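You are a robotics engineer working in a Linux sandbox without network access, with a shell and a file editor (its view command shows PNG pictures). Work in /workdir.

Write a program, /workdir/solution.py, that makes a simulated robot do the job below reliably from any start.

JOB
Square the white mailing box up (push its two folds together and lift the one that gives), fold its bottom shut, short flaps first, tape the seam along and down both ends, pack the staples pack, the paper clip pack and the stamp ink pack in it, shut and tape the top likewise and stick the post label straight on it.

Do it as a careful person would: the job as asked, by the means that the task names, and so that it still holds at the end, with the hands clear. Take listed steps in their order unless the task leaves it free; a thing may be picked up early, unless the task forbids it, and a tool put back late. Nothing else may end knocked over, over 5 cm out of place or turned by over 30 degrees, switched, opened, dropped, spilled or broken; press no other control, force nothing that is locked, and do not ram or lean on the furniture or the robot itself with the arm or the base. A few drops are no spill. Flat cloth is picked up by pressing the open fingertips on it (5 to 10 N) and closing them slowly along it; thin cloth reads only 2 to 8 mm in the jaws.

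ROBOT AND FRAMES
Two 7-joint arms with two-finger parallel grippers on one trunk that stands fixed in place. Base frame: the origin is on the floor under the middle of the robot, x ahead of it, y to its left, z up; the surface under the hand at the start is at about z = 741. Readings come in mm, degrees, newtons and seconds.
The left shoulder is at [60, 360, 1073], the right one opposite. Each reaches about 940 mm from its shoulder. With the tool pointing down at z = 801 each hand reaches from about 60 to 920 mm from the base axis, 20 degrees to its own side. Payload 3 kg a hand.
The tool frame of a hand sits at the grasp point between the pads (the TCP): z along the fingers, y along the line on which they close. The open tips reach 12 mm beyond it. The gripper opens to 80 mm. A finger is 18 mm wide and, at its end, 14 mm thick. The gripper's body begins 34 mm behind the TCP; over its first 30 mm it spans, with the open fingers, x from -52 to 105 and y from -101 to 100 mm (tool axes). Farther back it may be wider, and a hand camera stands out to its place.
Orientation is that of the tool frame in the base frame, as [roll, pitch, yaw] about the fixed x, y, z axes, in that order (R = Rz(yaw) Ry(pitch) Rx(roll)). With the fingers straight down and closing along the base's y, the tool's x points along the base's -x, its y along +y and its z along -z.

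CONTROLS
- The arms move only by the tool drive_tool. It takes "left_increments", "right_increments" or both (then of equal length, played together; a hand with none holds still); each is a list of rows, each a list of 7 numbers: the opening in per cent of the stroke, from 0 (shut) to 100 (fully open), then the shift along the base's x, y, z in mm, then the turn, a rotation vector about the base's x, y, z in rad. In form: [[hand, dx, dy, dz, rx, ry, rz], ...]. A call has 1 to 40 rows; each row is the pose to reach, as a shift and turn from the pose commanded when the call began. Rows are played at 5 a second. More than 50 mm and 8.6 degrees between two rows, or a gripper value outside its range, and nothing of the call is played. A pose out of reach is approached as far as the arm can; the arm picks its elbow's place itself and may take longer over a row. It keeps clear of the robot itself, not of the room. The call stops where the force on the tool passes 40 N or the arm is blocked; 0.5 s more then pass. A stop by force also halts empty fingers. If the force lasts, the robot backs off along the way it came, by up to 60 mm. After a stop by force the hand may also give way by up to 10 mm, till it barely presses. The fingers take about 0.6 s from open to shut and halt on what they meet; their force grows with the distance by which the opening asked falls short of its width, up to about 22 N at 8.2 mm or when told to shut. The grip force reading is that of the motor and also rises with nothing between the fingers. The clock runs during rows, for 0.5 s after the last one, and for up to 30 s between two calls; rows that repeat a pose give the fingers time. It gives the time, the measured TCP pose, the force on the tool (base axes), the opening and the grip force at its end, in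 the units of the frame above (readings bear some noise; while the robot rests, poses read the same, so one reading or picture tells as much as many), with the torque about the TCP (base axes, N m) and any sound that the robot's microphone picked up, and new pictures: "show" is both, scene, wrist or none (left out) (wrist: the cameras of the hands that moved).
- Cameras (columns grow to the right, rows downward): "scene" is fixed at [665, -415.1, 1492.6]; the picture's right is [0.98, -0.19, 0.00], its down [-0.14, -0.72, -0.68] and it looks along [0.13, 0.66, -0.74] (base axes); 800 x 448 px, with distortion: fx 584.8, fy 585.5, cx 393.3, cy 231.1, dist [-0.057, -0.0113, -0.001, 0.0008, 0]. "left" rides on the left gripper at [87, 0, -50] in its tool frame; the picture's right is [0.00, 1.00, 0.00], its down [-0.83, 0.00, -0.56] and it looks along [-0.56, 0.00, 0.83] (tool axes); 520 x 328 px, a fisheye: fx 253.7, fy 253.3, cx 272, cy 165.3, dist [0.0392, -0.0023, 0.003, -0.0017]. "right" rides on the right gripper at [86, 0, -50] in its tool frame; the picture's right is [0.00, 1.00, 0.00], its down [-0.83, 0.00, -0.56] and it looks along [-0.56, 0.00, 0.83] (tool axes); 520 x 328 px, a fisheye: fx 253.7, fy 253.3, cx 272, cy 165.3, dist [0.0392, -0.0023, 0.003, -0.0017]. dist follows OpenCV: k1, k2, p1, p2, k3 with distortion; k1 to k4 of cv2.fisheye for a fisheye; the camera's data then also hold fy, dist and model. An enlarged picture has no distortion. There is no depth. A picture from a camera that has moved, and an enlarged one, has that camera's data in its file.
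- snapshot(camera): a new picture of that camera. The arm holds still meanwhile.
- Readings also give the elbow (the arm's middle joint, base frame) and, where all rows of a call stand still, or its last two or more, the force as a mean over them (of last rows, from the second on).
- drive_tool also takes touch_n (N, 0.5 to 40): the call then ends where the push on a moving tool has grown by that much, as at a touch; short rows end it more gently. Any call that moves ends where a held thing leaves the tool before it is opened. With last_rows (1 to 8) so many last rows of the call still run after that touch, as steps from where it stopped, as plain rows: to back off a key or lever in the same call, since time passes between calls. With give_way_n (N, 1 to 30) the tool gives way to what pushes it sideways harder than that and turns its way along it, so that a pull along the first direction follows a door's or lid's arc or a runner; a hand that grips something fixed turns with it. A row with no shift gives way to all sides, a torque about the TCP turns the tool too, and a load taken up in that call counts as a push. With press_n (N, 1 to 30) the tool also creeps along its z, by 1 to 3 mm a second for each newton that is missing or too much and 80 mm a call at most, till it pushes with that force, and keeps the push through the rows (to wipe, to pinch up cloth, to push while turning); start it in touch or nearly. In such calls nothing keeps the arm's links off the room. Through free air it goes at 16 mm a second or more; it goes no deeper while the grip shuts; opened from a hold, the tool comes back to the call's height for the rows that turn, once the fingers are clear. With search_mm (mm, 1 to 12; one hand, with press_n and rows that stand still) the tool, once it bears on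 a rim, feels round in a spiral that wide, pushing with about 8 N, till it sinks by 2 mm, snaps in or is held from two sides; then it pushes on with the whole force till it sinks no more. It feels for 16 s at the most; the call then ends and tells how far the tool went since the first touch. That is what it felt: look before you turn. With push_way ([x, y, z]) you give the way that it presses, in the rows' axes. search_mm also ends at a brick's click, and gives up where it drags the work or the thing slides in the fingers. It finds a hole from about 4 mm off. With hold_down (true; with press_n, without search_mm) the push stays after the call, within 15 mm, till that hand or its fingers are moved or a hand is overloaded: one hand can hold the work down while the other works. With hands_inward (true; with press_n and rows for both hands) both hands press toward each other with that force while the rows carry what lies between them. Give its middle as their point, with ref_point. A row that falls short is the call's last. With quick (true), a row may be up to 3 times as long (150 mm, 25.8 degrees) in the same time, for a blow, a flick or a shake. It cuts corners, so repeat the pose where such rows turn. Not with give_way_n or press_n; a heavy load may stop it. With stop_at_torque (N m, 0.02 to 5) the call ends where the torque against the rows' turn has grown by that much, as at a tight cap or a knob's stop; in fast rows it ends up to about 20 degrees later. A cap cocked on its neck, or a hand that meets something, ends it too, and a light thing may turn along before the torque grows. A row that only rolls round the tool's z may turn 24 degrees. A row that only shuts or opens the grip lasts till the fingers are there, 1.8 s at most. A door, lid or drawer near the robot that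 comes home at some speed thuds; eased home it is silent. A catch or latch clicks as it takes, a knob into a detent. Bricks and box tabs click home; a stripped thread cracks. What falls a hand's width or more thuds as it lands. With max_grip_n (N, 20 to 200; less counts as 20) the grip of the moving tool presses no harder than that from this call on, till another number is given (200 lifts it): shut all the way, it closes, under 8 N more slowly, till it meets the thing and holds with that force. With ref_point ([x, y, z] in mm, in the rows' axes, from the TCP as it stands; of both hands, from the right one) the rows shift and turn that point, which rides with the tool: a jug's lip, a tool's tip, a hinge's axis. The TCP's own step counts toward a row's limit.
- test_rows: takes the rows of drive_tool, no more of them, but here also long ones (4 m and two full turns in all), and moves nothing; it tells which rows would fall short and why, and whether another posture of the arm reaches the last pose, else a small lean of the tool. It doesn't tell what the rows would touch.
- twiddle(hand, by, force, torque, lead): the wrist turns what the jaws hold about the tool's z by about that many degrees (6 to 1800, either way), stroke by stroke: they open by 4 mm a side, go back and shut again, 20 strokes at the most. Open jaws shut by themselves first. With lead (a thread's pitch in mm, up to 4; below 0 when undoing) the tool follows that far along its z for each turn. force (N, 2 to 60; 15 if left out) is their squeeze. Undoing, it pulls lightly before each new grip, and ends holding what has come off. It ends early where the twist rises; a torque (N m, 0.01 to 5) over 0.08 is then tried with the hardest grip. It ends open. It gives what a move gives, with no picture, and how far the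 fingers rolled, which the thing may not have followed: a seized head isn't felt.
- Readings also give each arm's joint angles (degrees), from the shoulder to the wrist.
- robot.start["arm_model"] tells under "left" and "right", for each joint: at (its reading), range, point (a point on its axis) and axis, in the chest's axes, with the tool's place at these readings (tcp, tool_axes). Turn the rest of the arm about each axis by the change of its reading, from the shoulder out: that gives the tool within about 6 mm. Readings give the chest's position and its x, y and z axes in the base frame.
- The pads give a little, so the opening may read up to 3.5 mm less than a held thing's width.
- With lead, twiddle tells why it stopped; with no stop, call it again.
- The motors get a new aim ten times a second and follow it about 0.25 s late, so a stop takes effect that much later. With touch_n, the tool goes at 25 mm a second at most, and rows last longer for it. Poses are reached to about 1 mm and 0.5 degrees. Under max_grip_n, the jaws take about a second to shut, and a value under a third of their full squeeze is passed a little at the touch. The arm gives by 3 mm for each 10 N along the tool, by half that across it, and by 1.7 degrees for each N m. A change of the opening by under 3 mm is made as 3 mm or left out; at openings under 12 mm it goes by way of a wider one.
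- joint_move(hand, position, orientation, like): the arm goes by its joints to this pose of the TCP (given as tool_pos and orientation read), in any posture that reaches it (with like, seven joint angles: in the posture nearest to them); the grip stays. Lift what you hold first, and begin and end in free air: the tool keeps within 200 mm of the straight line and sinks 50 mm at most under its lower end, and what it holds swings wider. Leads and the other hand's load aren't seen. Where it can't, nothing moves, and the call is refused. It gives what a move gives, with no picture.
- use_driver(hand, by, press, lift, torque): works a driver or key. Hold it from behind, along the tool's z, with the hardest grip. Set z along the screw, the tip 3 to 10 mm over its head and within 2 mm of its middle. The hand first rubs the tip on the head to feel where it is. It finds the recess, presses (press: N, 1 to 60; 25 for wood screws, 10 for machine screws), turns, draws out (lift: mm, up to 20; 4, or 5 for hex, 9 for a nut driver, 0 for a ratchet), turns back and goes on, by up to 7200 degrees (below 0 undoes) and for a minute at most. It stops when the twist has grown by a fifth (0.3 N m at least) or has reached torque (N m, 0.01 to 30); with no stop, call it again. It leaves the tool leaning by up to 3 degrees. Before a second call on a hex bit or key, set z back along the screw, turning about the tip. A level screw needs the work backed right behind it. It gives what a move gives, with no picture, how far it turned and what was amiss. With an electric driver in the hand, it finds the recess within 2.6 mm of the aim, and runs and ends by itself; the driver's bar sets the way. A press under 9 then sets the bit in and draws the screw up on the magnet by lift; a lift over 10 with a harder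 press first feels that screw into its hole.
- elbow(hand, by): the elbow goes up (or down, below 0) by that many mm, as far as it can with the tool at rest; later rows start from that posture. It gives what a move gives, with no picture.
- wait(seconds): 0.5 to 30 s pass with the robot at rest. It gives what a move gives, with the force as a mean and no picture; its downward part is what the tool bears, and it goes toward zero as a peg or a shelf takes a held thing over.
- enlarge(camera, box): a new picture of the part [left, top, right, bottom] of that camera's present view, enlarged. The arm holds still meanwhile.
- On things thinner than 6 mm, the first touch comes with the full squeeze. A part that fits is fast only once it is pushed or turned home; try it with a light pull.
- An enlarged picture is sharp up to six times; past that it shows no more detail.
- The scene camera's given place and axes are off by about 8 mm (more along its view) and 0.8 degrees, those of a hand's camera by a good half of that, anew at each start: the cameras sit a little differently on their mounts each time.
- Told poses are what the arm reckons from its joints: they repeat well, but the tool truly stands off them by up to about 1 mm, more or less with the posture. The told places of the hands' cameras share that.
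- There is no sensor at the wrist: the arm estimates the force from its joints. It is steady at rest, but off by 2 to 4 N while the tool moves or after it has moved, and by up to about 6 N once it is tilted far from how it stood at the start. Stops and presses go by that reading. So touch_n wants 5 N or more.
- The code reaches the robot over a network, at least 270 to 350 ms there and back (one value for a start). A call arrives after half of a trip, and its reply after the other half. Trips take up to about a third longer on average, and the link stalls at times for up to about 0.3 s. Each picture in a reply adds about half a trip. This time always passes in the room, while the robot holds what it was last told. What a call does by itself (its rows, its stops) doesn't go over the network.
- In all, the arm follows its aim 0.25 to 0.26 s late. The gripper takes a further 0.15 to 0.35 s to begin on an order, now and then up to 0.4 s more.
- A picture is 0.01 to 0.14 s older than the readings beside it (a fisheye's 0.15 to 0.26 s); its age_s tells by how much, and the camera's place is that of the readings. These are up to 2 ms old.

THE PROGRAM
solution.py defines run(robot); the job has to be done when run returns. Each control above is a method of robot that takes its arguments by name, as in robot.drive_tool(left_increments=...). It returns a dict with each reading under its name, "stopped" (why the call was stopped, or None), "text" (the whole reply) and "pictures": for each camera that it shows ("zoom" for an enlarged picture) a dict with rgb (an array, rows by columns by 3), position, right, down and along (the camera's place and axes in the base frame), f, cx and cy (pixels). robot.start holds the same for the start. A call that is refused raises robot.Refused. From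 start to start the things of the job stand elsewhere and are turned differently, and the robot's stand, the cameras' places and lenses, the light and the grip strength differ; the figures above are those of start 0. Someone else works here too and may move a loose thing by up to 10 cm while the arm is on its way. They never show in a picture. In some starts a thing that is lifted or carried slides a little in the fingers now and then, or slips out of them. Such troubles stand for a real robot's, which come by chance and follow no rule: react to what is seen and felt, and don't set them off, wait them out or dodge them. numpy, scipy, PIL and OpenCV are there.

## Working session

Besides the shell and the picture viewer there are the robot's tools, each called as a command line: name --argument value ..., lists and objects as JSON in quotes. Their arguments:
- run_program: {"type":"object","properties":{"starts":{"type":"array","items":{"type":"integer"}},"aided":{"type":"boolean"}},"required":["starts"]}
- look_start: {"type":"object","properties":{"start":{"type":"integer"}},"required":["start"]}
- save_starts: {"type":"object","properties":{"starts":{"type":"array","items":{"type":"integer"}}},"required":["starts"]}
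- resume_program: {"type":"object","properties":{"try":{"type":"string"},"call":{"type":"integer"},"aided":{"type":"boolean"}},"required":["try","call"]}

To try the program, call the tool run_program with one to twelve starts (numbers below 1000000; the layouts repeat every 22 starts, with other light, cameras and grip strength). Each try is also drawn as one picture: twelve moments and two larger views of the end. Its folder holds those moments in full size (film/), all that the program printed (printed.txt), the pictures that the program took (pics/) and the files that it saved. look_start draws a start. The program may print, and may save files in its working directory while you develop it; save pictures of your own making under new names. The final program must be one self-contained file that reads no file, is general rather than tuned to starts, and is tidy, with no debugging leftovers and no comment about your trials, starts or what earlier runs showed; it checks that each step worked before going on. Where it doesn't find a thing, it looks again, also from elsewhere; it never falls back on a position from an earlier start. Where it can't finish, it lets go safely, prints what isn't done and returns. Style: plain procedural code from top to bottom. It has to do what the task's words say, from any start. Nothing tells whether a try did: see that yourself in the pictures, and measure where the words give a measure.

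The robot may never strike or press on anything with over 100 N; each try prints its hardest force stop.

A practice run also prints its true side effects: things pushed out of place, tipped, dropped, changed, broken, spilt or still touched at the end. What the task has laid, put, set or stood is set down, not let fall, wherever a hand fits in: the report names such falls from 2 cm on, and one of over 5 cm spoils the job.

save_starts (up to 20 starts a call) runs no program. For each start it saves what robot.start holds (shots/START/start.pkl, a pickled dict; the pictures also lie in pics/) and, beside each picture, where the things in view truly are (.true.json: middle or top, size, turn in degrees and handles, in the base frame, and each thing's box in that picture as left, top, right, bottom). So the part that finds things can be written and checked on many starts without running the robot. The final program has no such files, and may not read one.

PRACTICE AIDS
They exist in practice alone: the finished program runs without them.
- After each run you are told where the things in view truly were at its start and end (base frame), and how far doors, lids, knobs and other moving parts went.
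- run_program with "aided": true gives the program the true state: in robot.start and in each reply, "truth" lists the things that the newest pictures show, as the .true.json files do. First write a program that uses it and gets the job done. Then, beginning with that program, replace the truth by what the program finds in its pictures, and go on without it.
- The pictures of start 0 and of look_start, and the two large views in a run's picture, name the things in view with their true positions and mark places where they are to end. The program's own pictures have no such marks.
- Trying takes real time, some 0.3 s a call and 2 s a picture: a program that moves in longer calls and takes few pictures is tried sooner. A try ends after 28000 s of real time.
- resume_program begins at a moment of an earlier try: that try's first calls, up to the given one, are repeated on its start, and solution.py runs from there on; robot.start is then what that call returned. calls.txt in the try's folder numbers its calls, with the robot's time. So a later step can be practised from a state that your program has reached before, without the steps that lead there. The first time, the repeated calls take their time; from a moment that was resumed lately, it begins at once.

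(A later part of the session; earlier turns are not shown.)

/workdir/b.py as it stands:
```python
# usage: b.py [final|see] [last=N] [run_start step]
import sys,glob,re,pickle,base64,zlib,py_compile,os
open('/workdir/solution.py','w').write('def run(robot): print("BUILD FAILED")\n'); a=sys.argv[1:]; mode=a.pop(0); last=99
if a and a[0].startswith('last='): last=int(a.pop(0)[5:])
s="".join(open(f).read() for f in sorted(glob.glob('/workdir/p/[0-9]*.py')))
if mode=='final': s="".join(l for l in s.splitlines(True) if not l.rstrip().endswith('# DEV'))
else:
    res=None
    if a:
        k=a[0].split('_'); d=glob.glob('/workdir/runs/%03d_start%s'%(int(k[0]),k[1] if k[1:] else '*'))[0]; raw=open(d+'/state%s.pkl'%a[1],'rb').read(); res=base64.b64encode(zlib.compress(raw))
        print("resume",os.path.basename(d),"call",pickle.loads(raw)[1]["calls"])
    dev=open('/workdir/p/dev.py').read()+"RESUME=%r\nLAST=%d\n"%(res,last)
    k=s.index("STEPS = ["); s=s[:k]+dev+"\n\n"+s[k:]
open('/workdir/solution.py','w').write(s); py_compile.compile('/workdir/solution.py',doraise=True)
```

View /workdir/v/a.png

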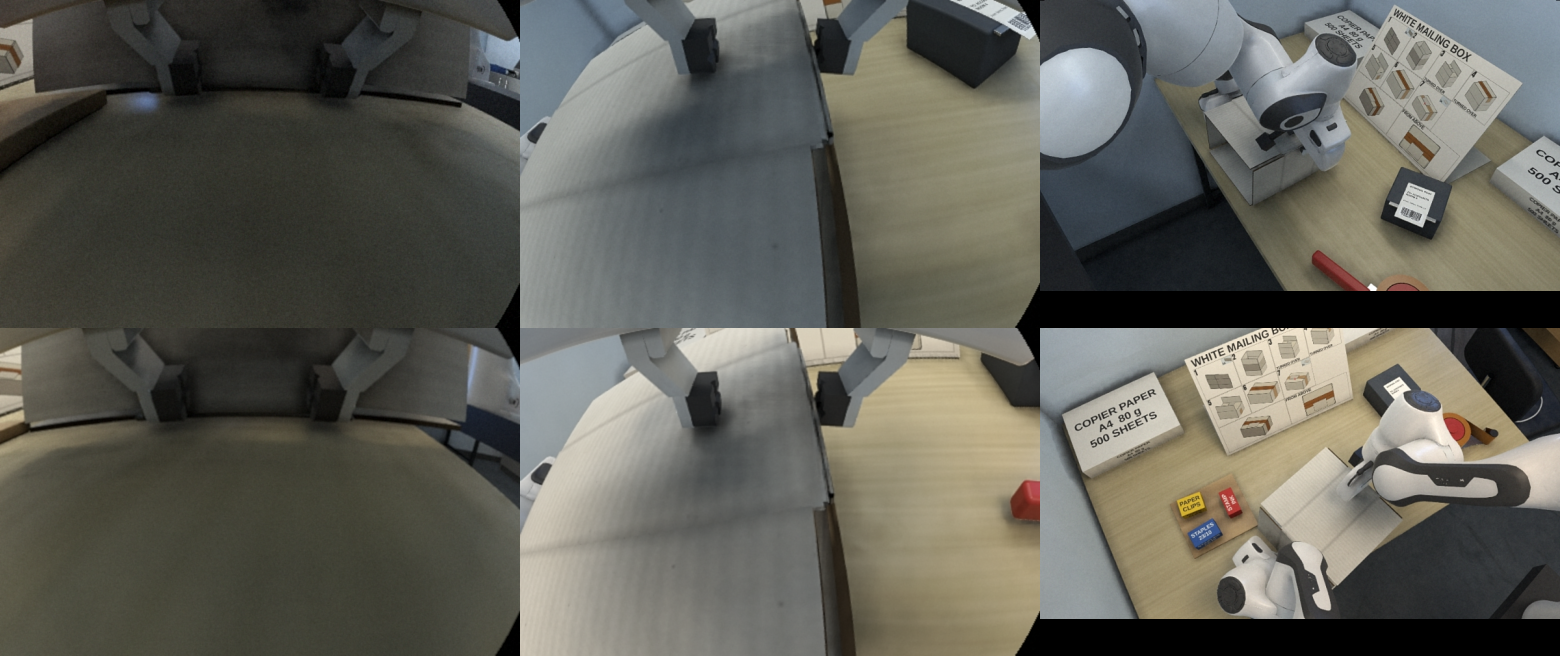

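```bash
cd /workdir && python3 b.py final && wc solution.py && python3 -m pyflakes solution.py 2>&1 | head -20; grep -n -i "DEV\|truth\|debug\|start [0-9]\|open(" solution.py | head -20
```

```text
 1897 12877 91534 solution.py
python3.13: No module named pyflakes
712:def develop(pic, camera):
723:    return [develop(note(S["robot"].snapshot(camera=camera))["pictures"][camera], camera) for camera in cameras]
```

```bash
cd /workdir && cat > un.py <<'E'
import ast,re,sys
src=open('solution.py').read()
t=ast.parse(src)
top=[n.name for n in t.body if isinstance(n,(ast.FunctionDef,ast.ClassDef))]
for n in t.body:
    if isinstance(n,ast.Assign):
        for x in n.targets:
            for y in ast.walk(x):
                if isinstance(y,ast.Name): top.append(y.id)
    if isinstance(n,(ast.Import,ast.ImportFrom)):
        for a in n.names: top.append(a.asname or a.name)
for n in top:
    if len(re.findall(r'\b'+n+r'\b',src))<2: print('unused top',n)
for f in t.body:
    if isinstance(f,ast.FunctionDef):
        st={y.id for y in ast.walk(f) if isinstance(y,ast.Name) and isinstance(y.ctx,ast.Store)}
        ld={y.id for y in ast.walk(f) if isinstance(y,ast.Name) and isinstance(y.ctx,ast.Load)}
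        args={a.arg for a in f.args.args}
        u=(st|args)-ld-{'_'}
        if u: print(f.name,u)
print(max(len(l) for l in src.splitlines()))
E
python3 un.py; grep -n "#" solution.py | head -120
```

```text
unused top run
note {'hold'}
pieces {'row'}
park {'z'}
pack_hold {'end', 'breadth', 'z'}
stowing_way {'lean', 'breadth'}
middle_of {'half'}
outline {'T'}
marked {'half'}
fit {'b'}
likely_places {'i'}
settle {'colour'}
still_there {'form'}
seen_hold {'colour'}
approach {'attempt'}
survey {'attempt'}
best_place {'finer'}
lift_fold {'attempt'}
find_pack {'attempt', 'breadth'}
155
17:TABLE_HEIGHT = 741                                # about; it is felt before the work begins
18:TIP = (9, 0, 12)                                  # the fingertips' edge on the camera's side
19:HALF_L, HALF_W, HALF_H, FLAP = 110, 75.5, 50.5, 75    # the box: inside length and width, long flaps' hinges, flaps
20:LABEL_SIDE = 42                                   # from the seam to the label's middle
21:STANDING, UPRIGHT = 176.5, 102.5                  # the height of the rim: the box on its open flaps, on its shut bottom
23:STOWAGE = {                                       # in the box: the gripped end's place and foot, from it to the jaws, the hand's lean
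25:COLOURS = {                                       # against white card, in logs: brightness, red to green, green to blue
30:ENOUGH = 0.42                                     # the share of its edges by which a thing is known
31:S = {}                                            # all that is known of the robot and the room
607:GUN_HOLD = tool((-175, 33, 0), -Z, -X)            # the gun's frame: at the roller, x from the handle, y toward the roll
1784:    with suppress(Trouble):                       # the label may jerk at the jaws as they shut
```

```bash
cd /workdir && sed -n 1,140p solution.py; sed -n 1770,1897p solution.py
```

```text
"""Square up a mailing box, tape its bottom, pack it, tape its top and label it.

From top to bottom: poses and moves, the arms' postures and routes, the hands' ways for each step, the things' shapes,
finding things in pictures, and the steps of the job. Lengths are in mm, angles in degrees, poses 4 x 4 matrices.
"""
from contextlib import suppress
from itertools import product

import numpy as np
import cv2
from scipy.spatial.transform import Rotation
from scipy.spatial.distance import cdist

HANDS = ("left", "right")
SIDE = {"left": 1, "right": -1}
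X, Y, Z = np.eye(3)
TABLE_HEIGHT = 741                                # about; it is felt before the work begins
TIP = (9, 0, 12)                                  # the fingertips' edge on the camera's side
HALF_L, HALF_W, HALF_H, FLAP = 110, 75.5, 50.5, 75    # the box: inside length and width, long flaps' hinges, flaps
LABEL_SIDE = 42                                   # from the seam to the label's middle
STANDING, UPRIGHT = 176.5, 102.5                  # the height of the rim: the box on its open flaps, on its shut bottom
PACKS = {"staples pack": (75, 45, 35), "paper clip pack": (48, 65, 30), "stamp ink pack": (70, 36, 36)}
STOWAGE = {                                       # in the box: the gripped end's place and foot, from it to the jaws, the hand's lean
    "staples pack": (16, 3, -9.5, 20), "paper clip pack": (21.5, 3, 11, 26), "stamp ink pack": (25, 38, -17, 20)}
COLOURS = {                                       # against white card, in logs: brightness, red to green, green to blue
    "card": ((-1.1, 1), (-.06, .05), (-.08, .08)), "paper": ((-.45, 1), (-.07, .05), (-.1, .08)),
    "dark": ((-4, -.65), (-.15, .05), (-.22, .05)), "wood": ((-1, .3), (0, .25), (.09, .32)),
    "board": ((-1.3, .2), (.095, .25), (.1, .35)), "tape": ((-2, .3), (.18, .5), (.2, 1.1)),
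    "red": ((-3, .3), (.4, 3), (-.3, .28)), "yellow": ((-2, .3), (-.05, .26), (.45, 3)), "blue": ((-3, .3), (-3, -.1), (-3, -.2))}
ENOUGH = 0.42                                     # the share of its edges by which a thing is known
S = {}                                            # all that is known of the robot and the room


class Trouble(Exception):
    """A step that cannot be done."""


def check(good, complaint):
    if not good:
        raise Trouble(complaint)


def sin(deg):
    return np.sin(np.radians(deg))


def cos(deg):
    return np.cos(np.radians(deg))


def heading(v):
    return np.degrees(np.arctan2(v[1], v[0]))


def unit(v):
    v = np.asarray(v, float)
    return v / np.linalg.norm(v)


def rot(axis, deg):
    return Rotation.from_rotvec(unit(axis) * np.radians(deg)).as_matrix()


def rotvec(R):
    return Rotation.from_matrix(R).as_rotvec()


def frame(p=(0, 0, 0), R=np.eye(3)):
    T = np.eye(4)
    T[:3, :3], T[:3, 3] = R, p
    return T


def inv(T):
    return frame(-T[:3, :3].T @ T[:3, 3], T[:3, :3].T)


def at(T, p):
    return np.asarray(p, float) @ T[:3, :3].T + T[:3, 3]


def at_each(frames, points):
    return np.asarray(points, float) @ frames[:, :3, :3].transpose(0, 2, 1) + frames[:, None, :3, 3]


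def tool(p, z, x):
    """A tool pose: fingers along z, the camera's side as near to x as can be."""
    z = unit(z)
    y = unit(np.cross(z, x))
    return frame(p, np.column_stack([np.cross(y, z), y, z]))


def shifted(T, d):
    return frame(T[:3, 3] + d, T[:3, :3])


def turned(T, axis, deg, about):
    R = rot(axis, deg)
    return frame(about + R @ (T[:3, 3] - about), R @ T[:3, :3])


def level(F):
    return frame(F[:3, 3], rot(Z, heading(F[:3, 0])))


def facing(F, turn=0):
    """The frame turned by that much about the vertical, and by half a turn more if x would point at the robot."""
    F = F @ frame(R=rot(Z, turn))
    return F @ frame(R=rot(Z, 180 * (F[:2, 0] @ F[:2, 3] < 0)))


def measured(hand):
    r = S["last"]
    return frame(r[hand + "_tool_pos"], Rotation.from_euler("xyz", r[hand + "_orientation"], degrees=True).as_matrix())


def width(hand):
    return S["last"][hand + "_gripper_width"]


def holds(hand, name):
    return S["held"].get(hand, [None])[0] == name


def note(reply):
    """Take note of the robot's readings, and feel whether the jaws still hold their loads."""
    S["last"].update(reply)
    if reply["stopped"]:
        S["aim"] = {hand: measured(hand) for hand in HANDS}
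    for hand, (name, hold) in list(S["held"].items()):
        if name != "label" and (width(hand) < max(S["grip"][hand] + 0.8, 15) or "left the tool" in reply["text"]):
            leave(hand)
            raise Trouble("the %s has slipped out of the jaws" % name)
    return reply


def begin(robot):
    S.update(robot=robot, last=dict(robot.start), model=robot.start.get("arm_model"), chest=robot.start["chest position"])
    S.update(at={}, solids={}, held={}, homes={}, size=dict(PACKS))
    S["aim"] = {h: measured(h) for h in HANDS}
    hold, S["first sight"] = hold @ inv(S["first sight"]) @ sight, sight
    take("left", name, hold)
    set_pack_down([facing(S["at"]["box"], 90) @ T for T in way(hold)])
    check(seen_in_box(name), "the %s is not seen in the box" % name)


def peel_label():
    look_at("label feeder", ["right"])
    way = approach("label feeder", {"right": peeling_way()}, 80)["right"]
    ease("right", *way[:2])
    go("right", *way[2:], step=4)
    for opening in (80, 54, 27):
        grip("right", opening)
        go("right", way[-1] @ frame((40 - opening / 2) * Y), step=4)
    with suppress(Trouble):                       # the label may jerk at the jaws as they shut
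        grip("right", 0)
    F = S["at"]["label feeder"]
    go("right", *[shifted(S["aim"]["right"], F[:3, :3] @ (-up / 3, 0, up)) for up in (18, 48, 108)], step=8)
    pics = pictures(["right"])
    check(not coloured(pics, at(F, list(product(range(40, 100, 4), range(-24, 25, 8), [0]))), "dark") < 0.6, "the label is still on its feeder")
    take("right", "label", np.eye(4))


def stick_label(top):
    if not holds("right", "label"):
        park("left")
        peel_label()
    ways = approach("box", {"right": labelling_ways(top)["right"]}, 0, facing)
    go("right", *ways["right"], step=5)
    del S["held"]["right"]
    F = facing(S["at"]["box"])
    pin = placed(F, labelling_ways(top))["left"]
    grip("left", 50)
    travel("left", pin)
    go("left", *pin[1:], step=6)
    grip("right", 10)
    go("right", S["aim"]["right"] @ frame(-35 * Z), step=2)
    go("right", shifted(S["aim"]["right"], 60 * Z))
    go("left", pin[1], pin[0], step=10)
    put("label", F @ frame((0, LABEL_SIDE, top + 1)))


def smooth_label(top):
    way = approach("box", {"left": smoothing_way(top)}, 0, facing)["left"]
    go("left", *way, step=5)
    pics = look_at("box")
    check(locate("label", pics, enough=0.8 * ENOUGH), "the label is not seen on the box")
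    face = at(S["at"]["label"], list(product(range(-44, 45, 2), range(-10, 23, 2), [0])))
    check(np.mean([contrast(pic, face) for pic in pics]) > 0.22, "the label's print is not seen on the box")
    label = inv(facing(S["at"]["box"])) @ S["at"]["label"]
    check(abs(label[1, 0]) < sin(10), "the label is not straight")


def turn_for_taping(rim):
    turn_box(taping_place(rim + 1.5), rim, (0, 2))


def turn_for_packing():
    work = [("left", [T @ pack_hold(name) for T in stowing_way(name)], 70) for name in PACKS] + both(short_flap_ways(UPRIGHT, 155), 80)
    ends = [block(frame(side * HALF_L * Y), (-HALF_W, -2, 0), (HALF_W, 2, UPRIGHT + FLAP - 4)) for side in (-1, 1)]
    place = best_place(work, (-45, -35, -25, -15), 135, S["at"]["box"], local=ends)
    turn_box(place @ frame(R=rot(Z, 90)), UPRIGHT, (1, 3))
    park("right")


def back_off():
    """Draw both hands away from what they touch, the right one first."""
    for hand in HANDS[::-1]:
        here = measured(hand)
        ways = [[shifted(here, far * unit(d)) for far in (25, 50, 90)] for d in (Z, Z - 2 * here[:3, 2], Z + SIDE[hand] * Y, Z + X, Z - X)]
        free = [sum(clearance(hand, solve(hand, T, joints(hand))[0], solids())[0] for T in way) for way in ways]
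        with suppress(Trouble):
            if hand not in S["held"]:
                grip(hand, max(S["grip"][hand], 30))
            if clearance(hand, joints(hand), solids())[0] < 40:
                go(hand, *ways[np.argmax(free)], step=10)


def let_go():
    """Put down what the hands hold and bring them clear."""
    back_off()
    with suppress(Trouble):
        if holds("right", "tape gun"):
            put_gun_back()
        if "left" in S["held"]:
            name, hold = S["held"]["left"]
            way = [shifted(S["homes"][name], up * Z) for up in (100, 0)]
            travel("left", [T @ hold for T in way], True)
            set_pack_down(way)
    for hand in HANDS if "table" in S["at"] else ():
        with suppress(Trouble):
            park(hand)


STEPS = [("find the things", survey), ("slide the flat box clear", slide_flat_box), ("lift its fold", lift_fold),
         ("square it up", square_box), ("stand it bottom up", stand_box_up),
         ("fold the bottom's short flaps", fold_short_flaps, STANDING), ("turn it for taping", turn_for_taping, STANDING),
         ("fold the bottom's long flaps", fold_long_flaps, STANDING), ("tape the bottom", tape_seam, STANDING + 1.5),
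         ("turn it over", turn_box_over), ("spread the top's long flaps", spread_long_flaps),
         ("turn it for packing", turn_for_packing), *[("pack the " + name, stow, name) for name in PACKS],
         ("fold the top's short flaps", fold_short_flaps, UPRIGHT), ("turn it back for taping", turn_for_taping, UPRIGHT),
         ("fold the top's long flaps", fold_long_flaps, UPRIGHT), ("tape the top", tape_seam, UPRIGHT + 1.5),
         ("stick the label on", stick_label, UPRIGHT + 1.5), ("press the label down", smooth_label, UPRIGHT + 1.5)]


def carry_out(words, step, *arguments):
    """Do a step; where it goes wrong, back off, look at the box and try again."""
    for attempt in range(5):
        try:
            if attempt:
                back_off()
            if attempt and step is not survey:
                look_at("box")
                bring_box_back()
            step(*arguments)
            return True
        except (Trouble, S["robot"].Refused) as trouble:
            print("Could not %s: %s." % (words, trouble))
    return False


def run(robot):
    begin(robot)
    for i, step in enumerate(STEPS):
        if not carry_out(*step):
            print("Not done:", "; ".join(step[0] for step in STEPS[i:]))
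            break
    let_go()
```

run_program --starts '[136,137,138,139,140,141,142,143,144,145,146,147]'

```text
start 136: the program ran to its end; ended at 1456 s after 680 calls; force stops 0; side effects: none; picture: runs/084_start136/film.png
truly, at the start (base frame, mm): white mailing box middle [742.0, 20.0, 740.0], turned -90.0 degrees; staples pack middle [799.0, 300.0, 763.0], turned -86.0 degrees; white mailing box inside top [698.0, 21.0, 816.0], turned -90.0 degrees; paper clip pack middle [889.0, 299.0, 761.0], turned -96.0 degrees; stamp ink pack middle [844.0, 204.0, 764.0], turned -2.0 degrees; post label middle [826.0, -346.0, 813.0], turned -90.0 degrees; white mailing box back bottom flap middle [652.0, -129.0, 749.0], turned to 0.0 degrees (shut 90.0, open 0.0); white mailing box back wall middle [741.0, -130.0, 749.0], turned to 178.0 degrees (shut 90.0, open 0.0); red tape gun middle [664.0, -434.0, 767.0], turned -90.0 degrees; label feeder middle [859.0, -346.0, 775.0], turned -90.0 degrees; white mailing box back top flap middle [830.0, -131.0, 749.0], turned to 0.0 degrees (shut 90.0, open 0.0); white mailing box front bottom flap middle [653.0, 21.0, 740.0], turned to 0.0 degrees (shut 90.0, open 0.0); order board middle [844.0, 259.0, 742.0], turned -90.0 degrees; white mailing box left bottom flap middle [657.0, 56.0, 746.0], turned to 0.0 degrees (shut 90.0, open 0.0); white mailing box left wall middle [742.0, 55.0, 746.0], turned to 2.0 degrees (shut 90.0, open 0.0); white mailing box front top flap middle [831.0, 19.0, 740.0], turned to 0.0 degrees (shut 90.0, open 0.0)
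truly, at the end (base frame, mm): white mailing box middle [654.0, -105.0, 790.0], turned 168.0 degrees; post label middle [684.0, 10.0, 843.0], turned -102.0 degrees; red tape gun middle [664.0, -434.0, 767.0], turned -91.0 degrees; white mailing box right top flap middle [595.0, -13.0, 835.0], turned to 93.0 degrees (shut 90.0, open 0.0); white mailing box front top flap middle [662.0, -68.0, 841.0], turned to 90.3 degrees (shut 90.0, open 0.0); white mailing box back top flap middle [672.0, 9.0, 841.0], turned to 90.4 degrees (shut 90.0, open 0.0); white mailing box back wall middle [679.0, 46.0, 790.0], turned to 92.5 degrees (shut 90.0, open 0.0); white mailing box right wall middle [557.0, -7.0, 790.0], turned to 87.5 degrees (shut 90.0, open 0.0)
truly, parts that move: white mailing box back bottom flap turns from 90 (shut) to 0 (open) degrees: 0 at the start, -0.1 to 90.4 on the way, 90 at the end; white mailing box back wall turns from 90 (shut) to 0 (open) degrees: 178 at the start, 45 to 178 on the way, 92.5 at the end; white mailing box back top flap turns from 90 (shut) to 0 (open) degrees: 0 at the start, -105.8 to 90.4 on the way, 90.4 at the end; white mailing box front bottom flap turns from 90 (shut) to 0 (open) degrees: 0 at the start, 0 to 90.4 on the way, 90 at the end; white mailing box left bottom flap turns from 90 (shut) to 0 (open) degrees: 0 at the start, 0 to 150.8 on the way, 89.7 at the end; white mailing box left wall turns from 90 (shut) to 0 (open) degrees: 2 at the start, 2 to 135 on the way, 87.5 at the end; white mailing box front top flap turns from 90 (shut) to 0 (open) degrees: 0 at the start, -115.4 to 90.4 on the way, 90.3 at the end; white mailing box left top flap turns from 90 (shut) to 0 (open) degrees: 0 at the start, 0 to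 151.5 on the way, 91.8 at the end

start 137: the program ran to its end; ended at 1461 s after 698 calls; force stops 0; side effects: none; picture: runs/084_start137/film.png
truly, at the start (base frame, mm): white mailing box middle [711.0, 17.0, 744.0], turned -112.0 degrees; staples pack middle [778.0, 336.0, 767.0], turned -88.0 degrees; white mailing box inside top [669.0, 33.0, 820.0], turned -112.0 degrees; paper clip pack middle [868.0, 332.0, 765.0], turned -98.0 degrees; stamp ink pack middle [819.0, 239.0, 768.0], turned -4.0 degrees; post label middle [825.0, -387.0, 817.0], turned -71.0 degrees; white mailing box right bottom flap middle [563.0, -124.0, 746.0], turned to -0.0 degrees (shut 90.0, open 0.0); white mailing box back bottom flap middle [573.0, -90.0, 753.0], turned to 0.0 degrees (shut 90.0, open 0.0); white mailing box right wall middle [642.0, -155.0, 746.0], turned to 2.0 degrees (shut 90.0, open 0.0); white mailing box back wall middle [655.0, -123.0, 753.0], turned to 178.0 degrees (shut 90.0, open 0.0); white mailing box right top flap middle [721.0, -187.0, 746.0], turned to -0.0 degrees (shut 90.0, open 0.0); order board middle [822.0, 294.0, 746.0], turned -92.0 degrees; white mailing box back top flap middle [738.0, -155.0, 753.0], turned to 0.0 degrees (shut 90.0, open 0.0); white mailing box left bottom flap middle [645.0, 81.0, 750.0], turned to 0.0 degrees (shut 90.0, open 0.0); white mailing box front bottom flap middle [628.0, 49.0, 744.0], turned to 0.0 degrees (shut 90.0, open 0.0); red tape gun middle [668.0, -440.0, 771.0], turned -103.0 degrees
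truly, at the end (base frame, mm): white mailing box middle [647.0, -47.0, 794.0], turned 174.0 degrees; post label middle [655.0, 72.0, 847.0], turned -96.0 degrees; red tape gun middle [669.0, -437.0, 771.0], turned -103.0 degrees; white mailing box right top flap middle [579.0, 39.0, 839.0], turned to 93.4 degrees (shut 90.0, open 0.0); white mailing box front top flap middle [651.0, -9.0, 845.0], turned to 90.3 degrees (shut 90.0, open 0.0); white mailing box back top flap middle [653.0, 69.0, 845.0], turned to 90.4 degrees (shut 90.0, open 0.0); white mailing box back wall middle [657.0, 107.0, 794.0], turned to 92.5 degrees (shut 90.0, open 0.0); white mailing box right wall middle [541.0, 42.0, 794.0], turned to 87.5 degrees (shut 90.0, open 0.0)
truly, parts that move: white mailing box right bottom flap turns from 90 (shut) to 0 (open) degrees: -0 at the start, -0.1 to 153.3 on the way, 89.9 at the end; white mailing box back bottom flap turns from 90 (shut) to 0 (open) degrees: 0 at the start, -0.2 to 90.4 on the way, 90 at the end; white mailing box right wall turns from 90 (shut) to 0 (open) degrees: 2 at the start, 2 to 135 on the way, 87.5 at the end; white mailing box back wall turns from 90 (shut) to 0 (open) degrees: 178 at the start, 45 to 178 on the way, 92.5 at the end; white mailing box right top flap turns from 90 (shut) to 0 (open) degrees: -0 at the start, -0.1 to 154.1 on the way, 93.4 at the end; white mailing box back top flap turns from 90 (shut) to 0 (open) degrees: 0 at the start, -106.1 to 90.4 on the way, 90.4 at the end; white mailing box left bottom flap turns from 90 (shut) to 0 (open) degrees: 0 at the start, 0 to 152.3 on the way, 89.7 at the end; white mailing box front bottom flap turns from 90 (shut) to 0 (open) degrees: 0 at the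 start, 0 to 90.4 on the way, 90 at the end

start 138: the program ran to its end; ended at 1470 s after 700 calls; force stops 0; side effects: none; picture: runs/084_start138/film.png
truly, at the start (base frame, mm): staples pack middle [782.0, 246.0, 756.0], turned -89.0 degrees; white mailing box inside top [679.0, -63.0, 809.0], turned -112.0 degrees; paper clip pack middle [872.0, 242.0, 753.0], turned -99.0 degrees; stamp ink pack middle [822.0, 149.0, 756.0], turned -5.0 degrees; post label middle [811.0, -361.0, 805.0], turned -94.0 degrees; white mailing box back bottom flap middle [582.0, -184.0, 741.0], turned to 0.0 degrees (shut 90.0, open 0.0); white mailing box right bottom flap middle [572.0, -218.0, 734.0], turned to -0.0 degrees (shut 90.0, open 0.0); white mailing box back wall middle [664.0, -218.0, 741.0], turned to 178.0 degrees (shut 90.0, open 0.0); white mailing box front bottom flap middle [639.0, -46.0, 733.0], turned to 0.0 degrees (shut 90.0, open 0.0); white mailing box back top flap middle [746.0, -252.0, 741.0], turned to 0.0 degrees (shut 90.0, open 0.0); white mailing box left bottom flap middle [656.0, -15.0, 739.0], turned to 0.0 degrees (shut 90.0, open 0.0); white mailing box left wall middle [734.0, -47.0, 739.0], turned to 2.0 degrees (shut 90.0, open 0.0); red tape gun middle [589.0, -454.0, 759.0], turned -92.0 degrees; white mailing box front top flap middle [803.0, -113.0, 733.0], turned to 0.0 degrees (shut 90.0, open 0.0); white mailing box left top flap middle [813.0, -79.0, 739.0], turned to 0.0 degrees (shut 90.0, open 0.0); label feeder middle [844.0, -363.0, 768.0], turned -94.0 degrees
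truly, at the end (base frame, mm): white mailing box middle [644.0, -108.0, 783.0], turned 169.0 degrees; post label middle [663.0, 11.0, 835.0], turned -101.0 degrees; red tape gun middle [590.0, -452.0, 759.0], turned -88.0 degrees; white mailing box right top flap middle [584.0, -16.0, 827.0], turned to 93.3 degrees (shut 90.0, open 0.0); white mailing box front top flap middle [652.0, -70.0, 833.0], turned to 90.3 degrees (shut 90.0, open 0.0); white mailing box back top flap middle [661.0, 6.0, 833.0], turned to 90.3 degrees (shut 90.0, open 0.0); white mailing box back wall middle [668.0, 44.0, 783.0], turned to 92.5 degrees (shut 90.0, open 0.0); white mailing box right wall middle [547.0, -10.0, 783.0], turned to 87.5 degrees (shut 90.0, open 0.0)
truly, parts that move: white mailing box back bottom flap turns from 90 (shut) to 0 (open) degrees: 0 at the start, 0 to 90.4 on the way, 90 at the end; white mailing box right bottom flap turns from 90 (shut) to 0 (open) degrees: -0 at the start, -0.1 to 154.1 on the way, 90 at the end; white mailing box back wall turns from 90 (shut) to 0 (open) degrees: 178 at the start, 45 to 178 on the way, 92.5 at the end; white mailing box front bottom flap turns from 90 (shut) to 0 (open) degrees: 0 at the start, 0 to 90.4 on the way, 90 at the end; white mailing box back top flap turns from 90 (shut) to 0 (open) degrees: 0 at the start, -105.8 to 90.4 on the way, 90.3 at the end; white mailing box left bottom flap turns from 90 (shut) to 0 (open) degrees: 0 at the start, 0 to 152.8 on the way, 89.8 at the end; white mailing box left wall turns from 90 (shut) to 0 (open) degrees: 2 at the start, 2 to 135 on the way, 87.5 at the end; white mailing box front top flap turns from 90 (shut) to 0 (open) degrees: 0 at the start, -119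 to 90.4 on the way, 90.3 at the end

start 139: the program ran to its end; ended at 1564 s after 721 calls; force stops 1, the hardest at 40 N; side effects: none; picture: runs/084_start139/film.png
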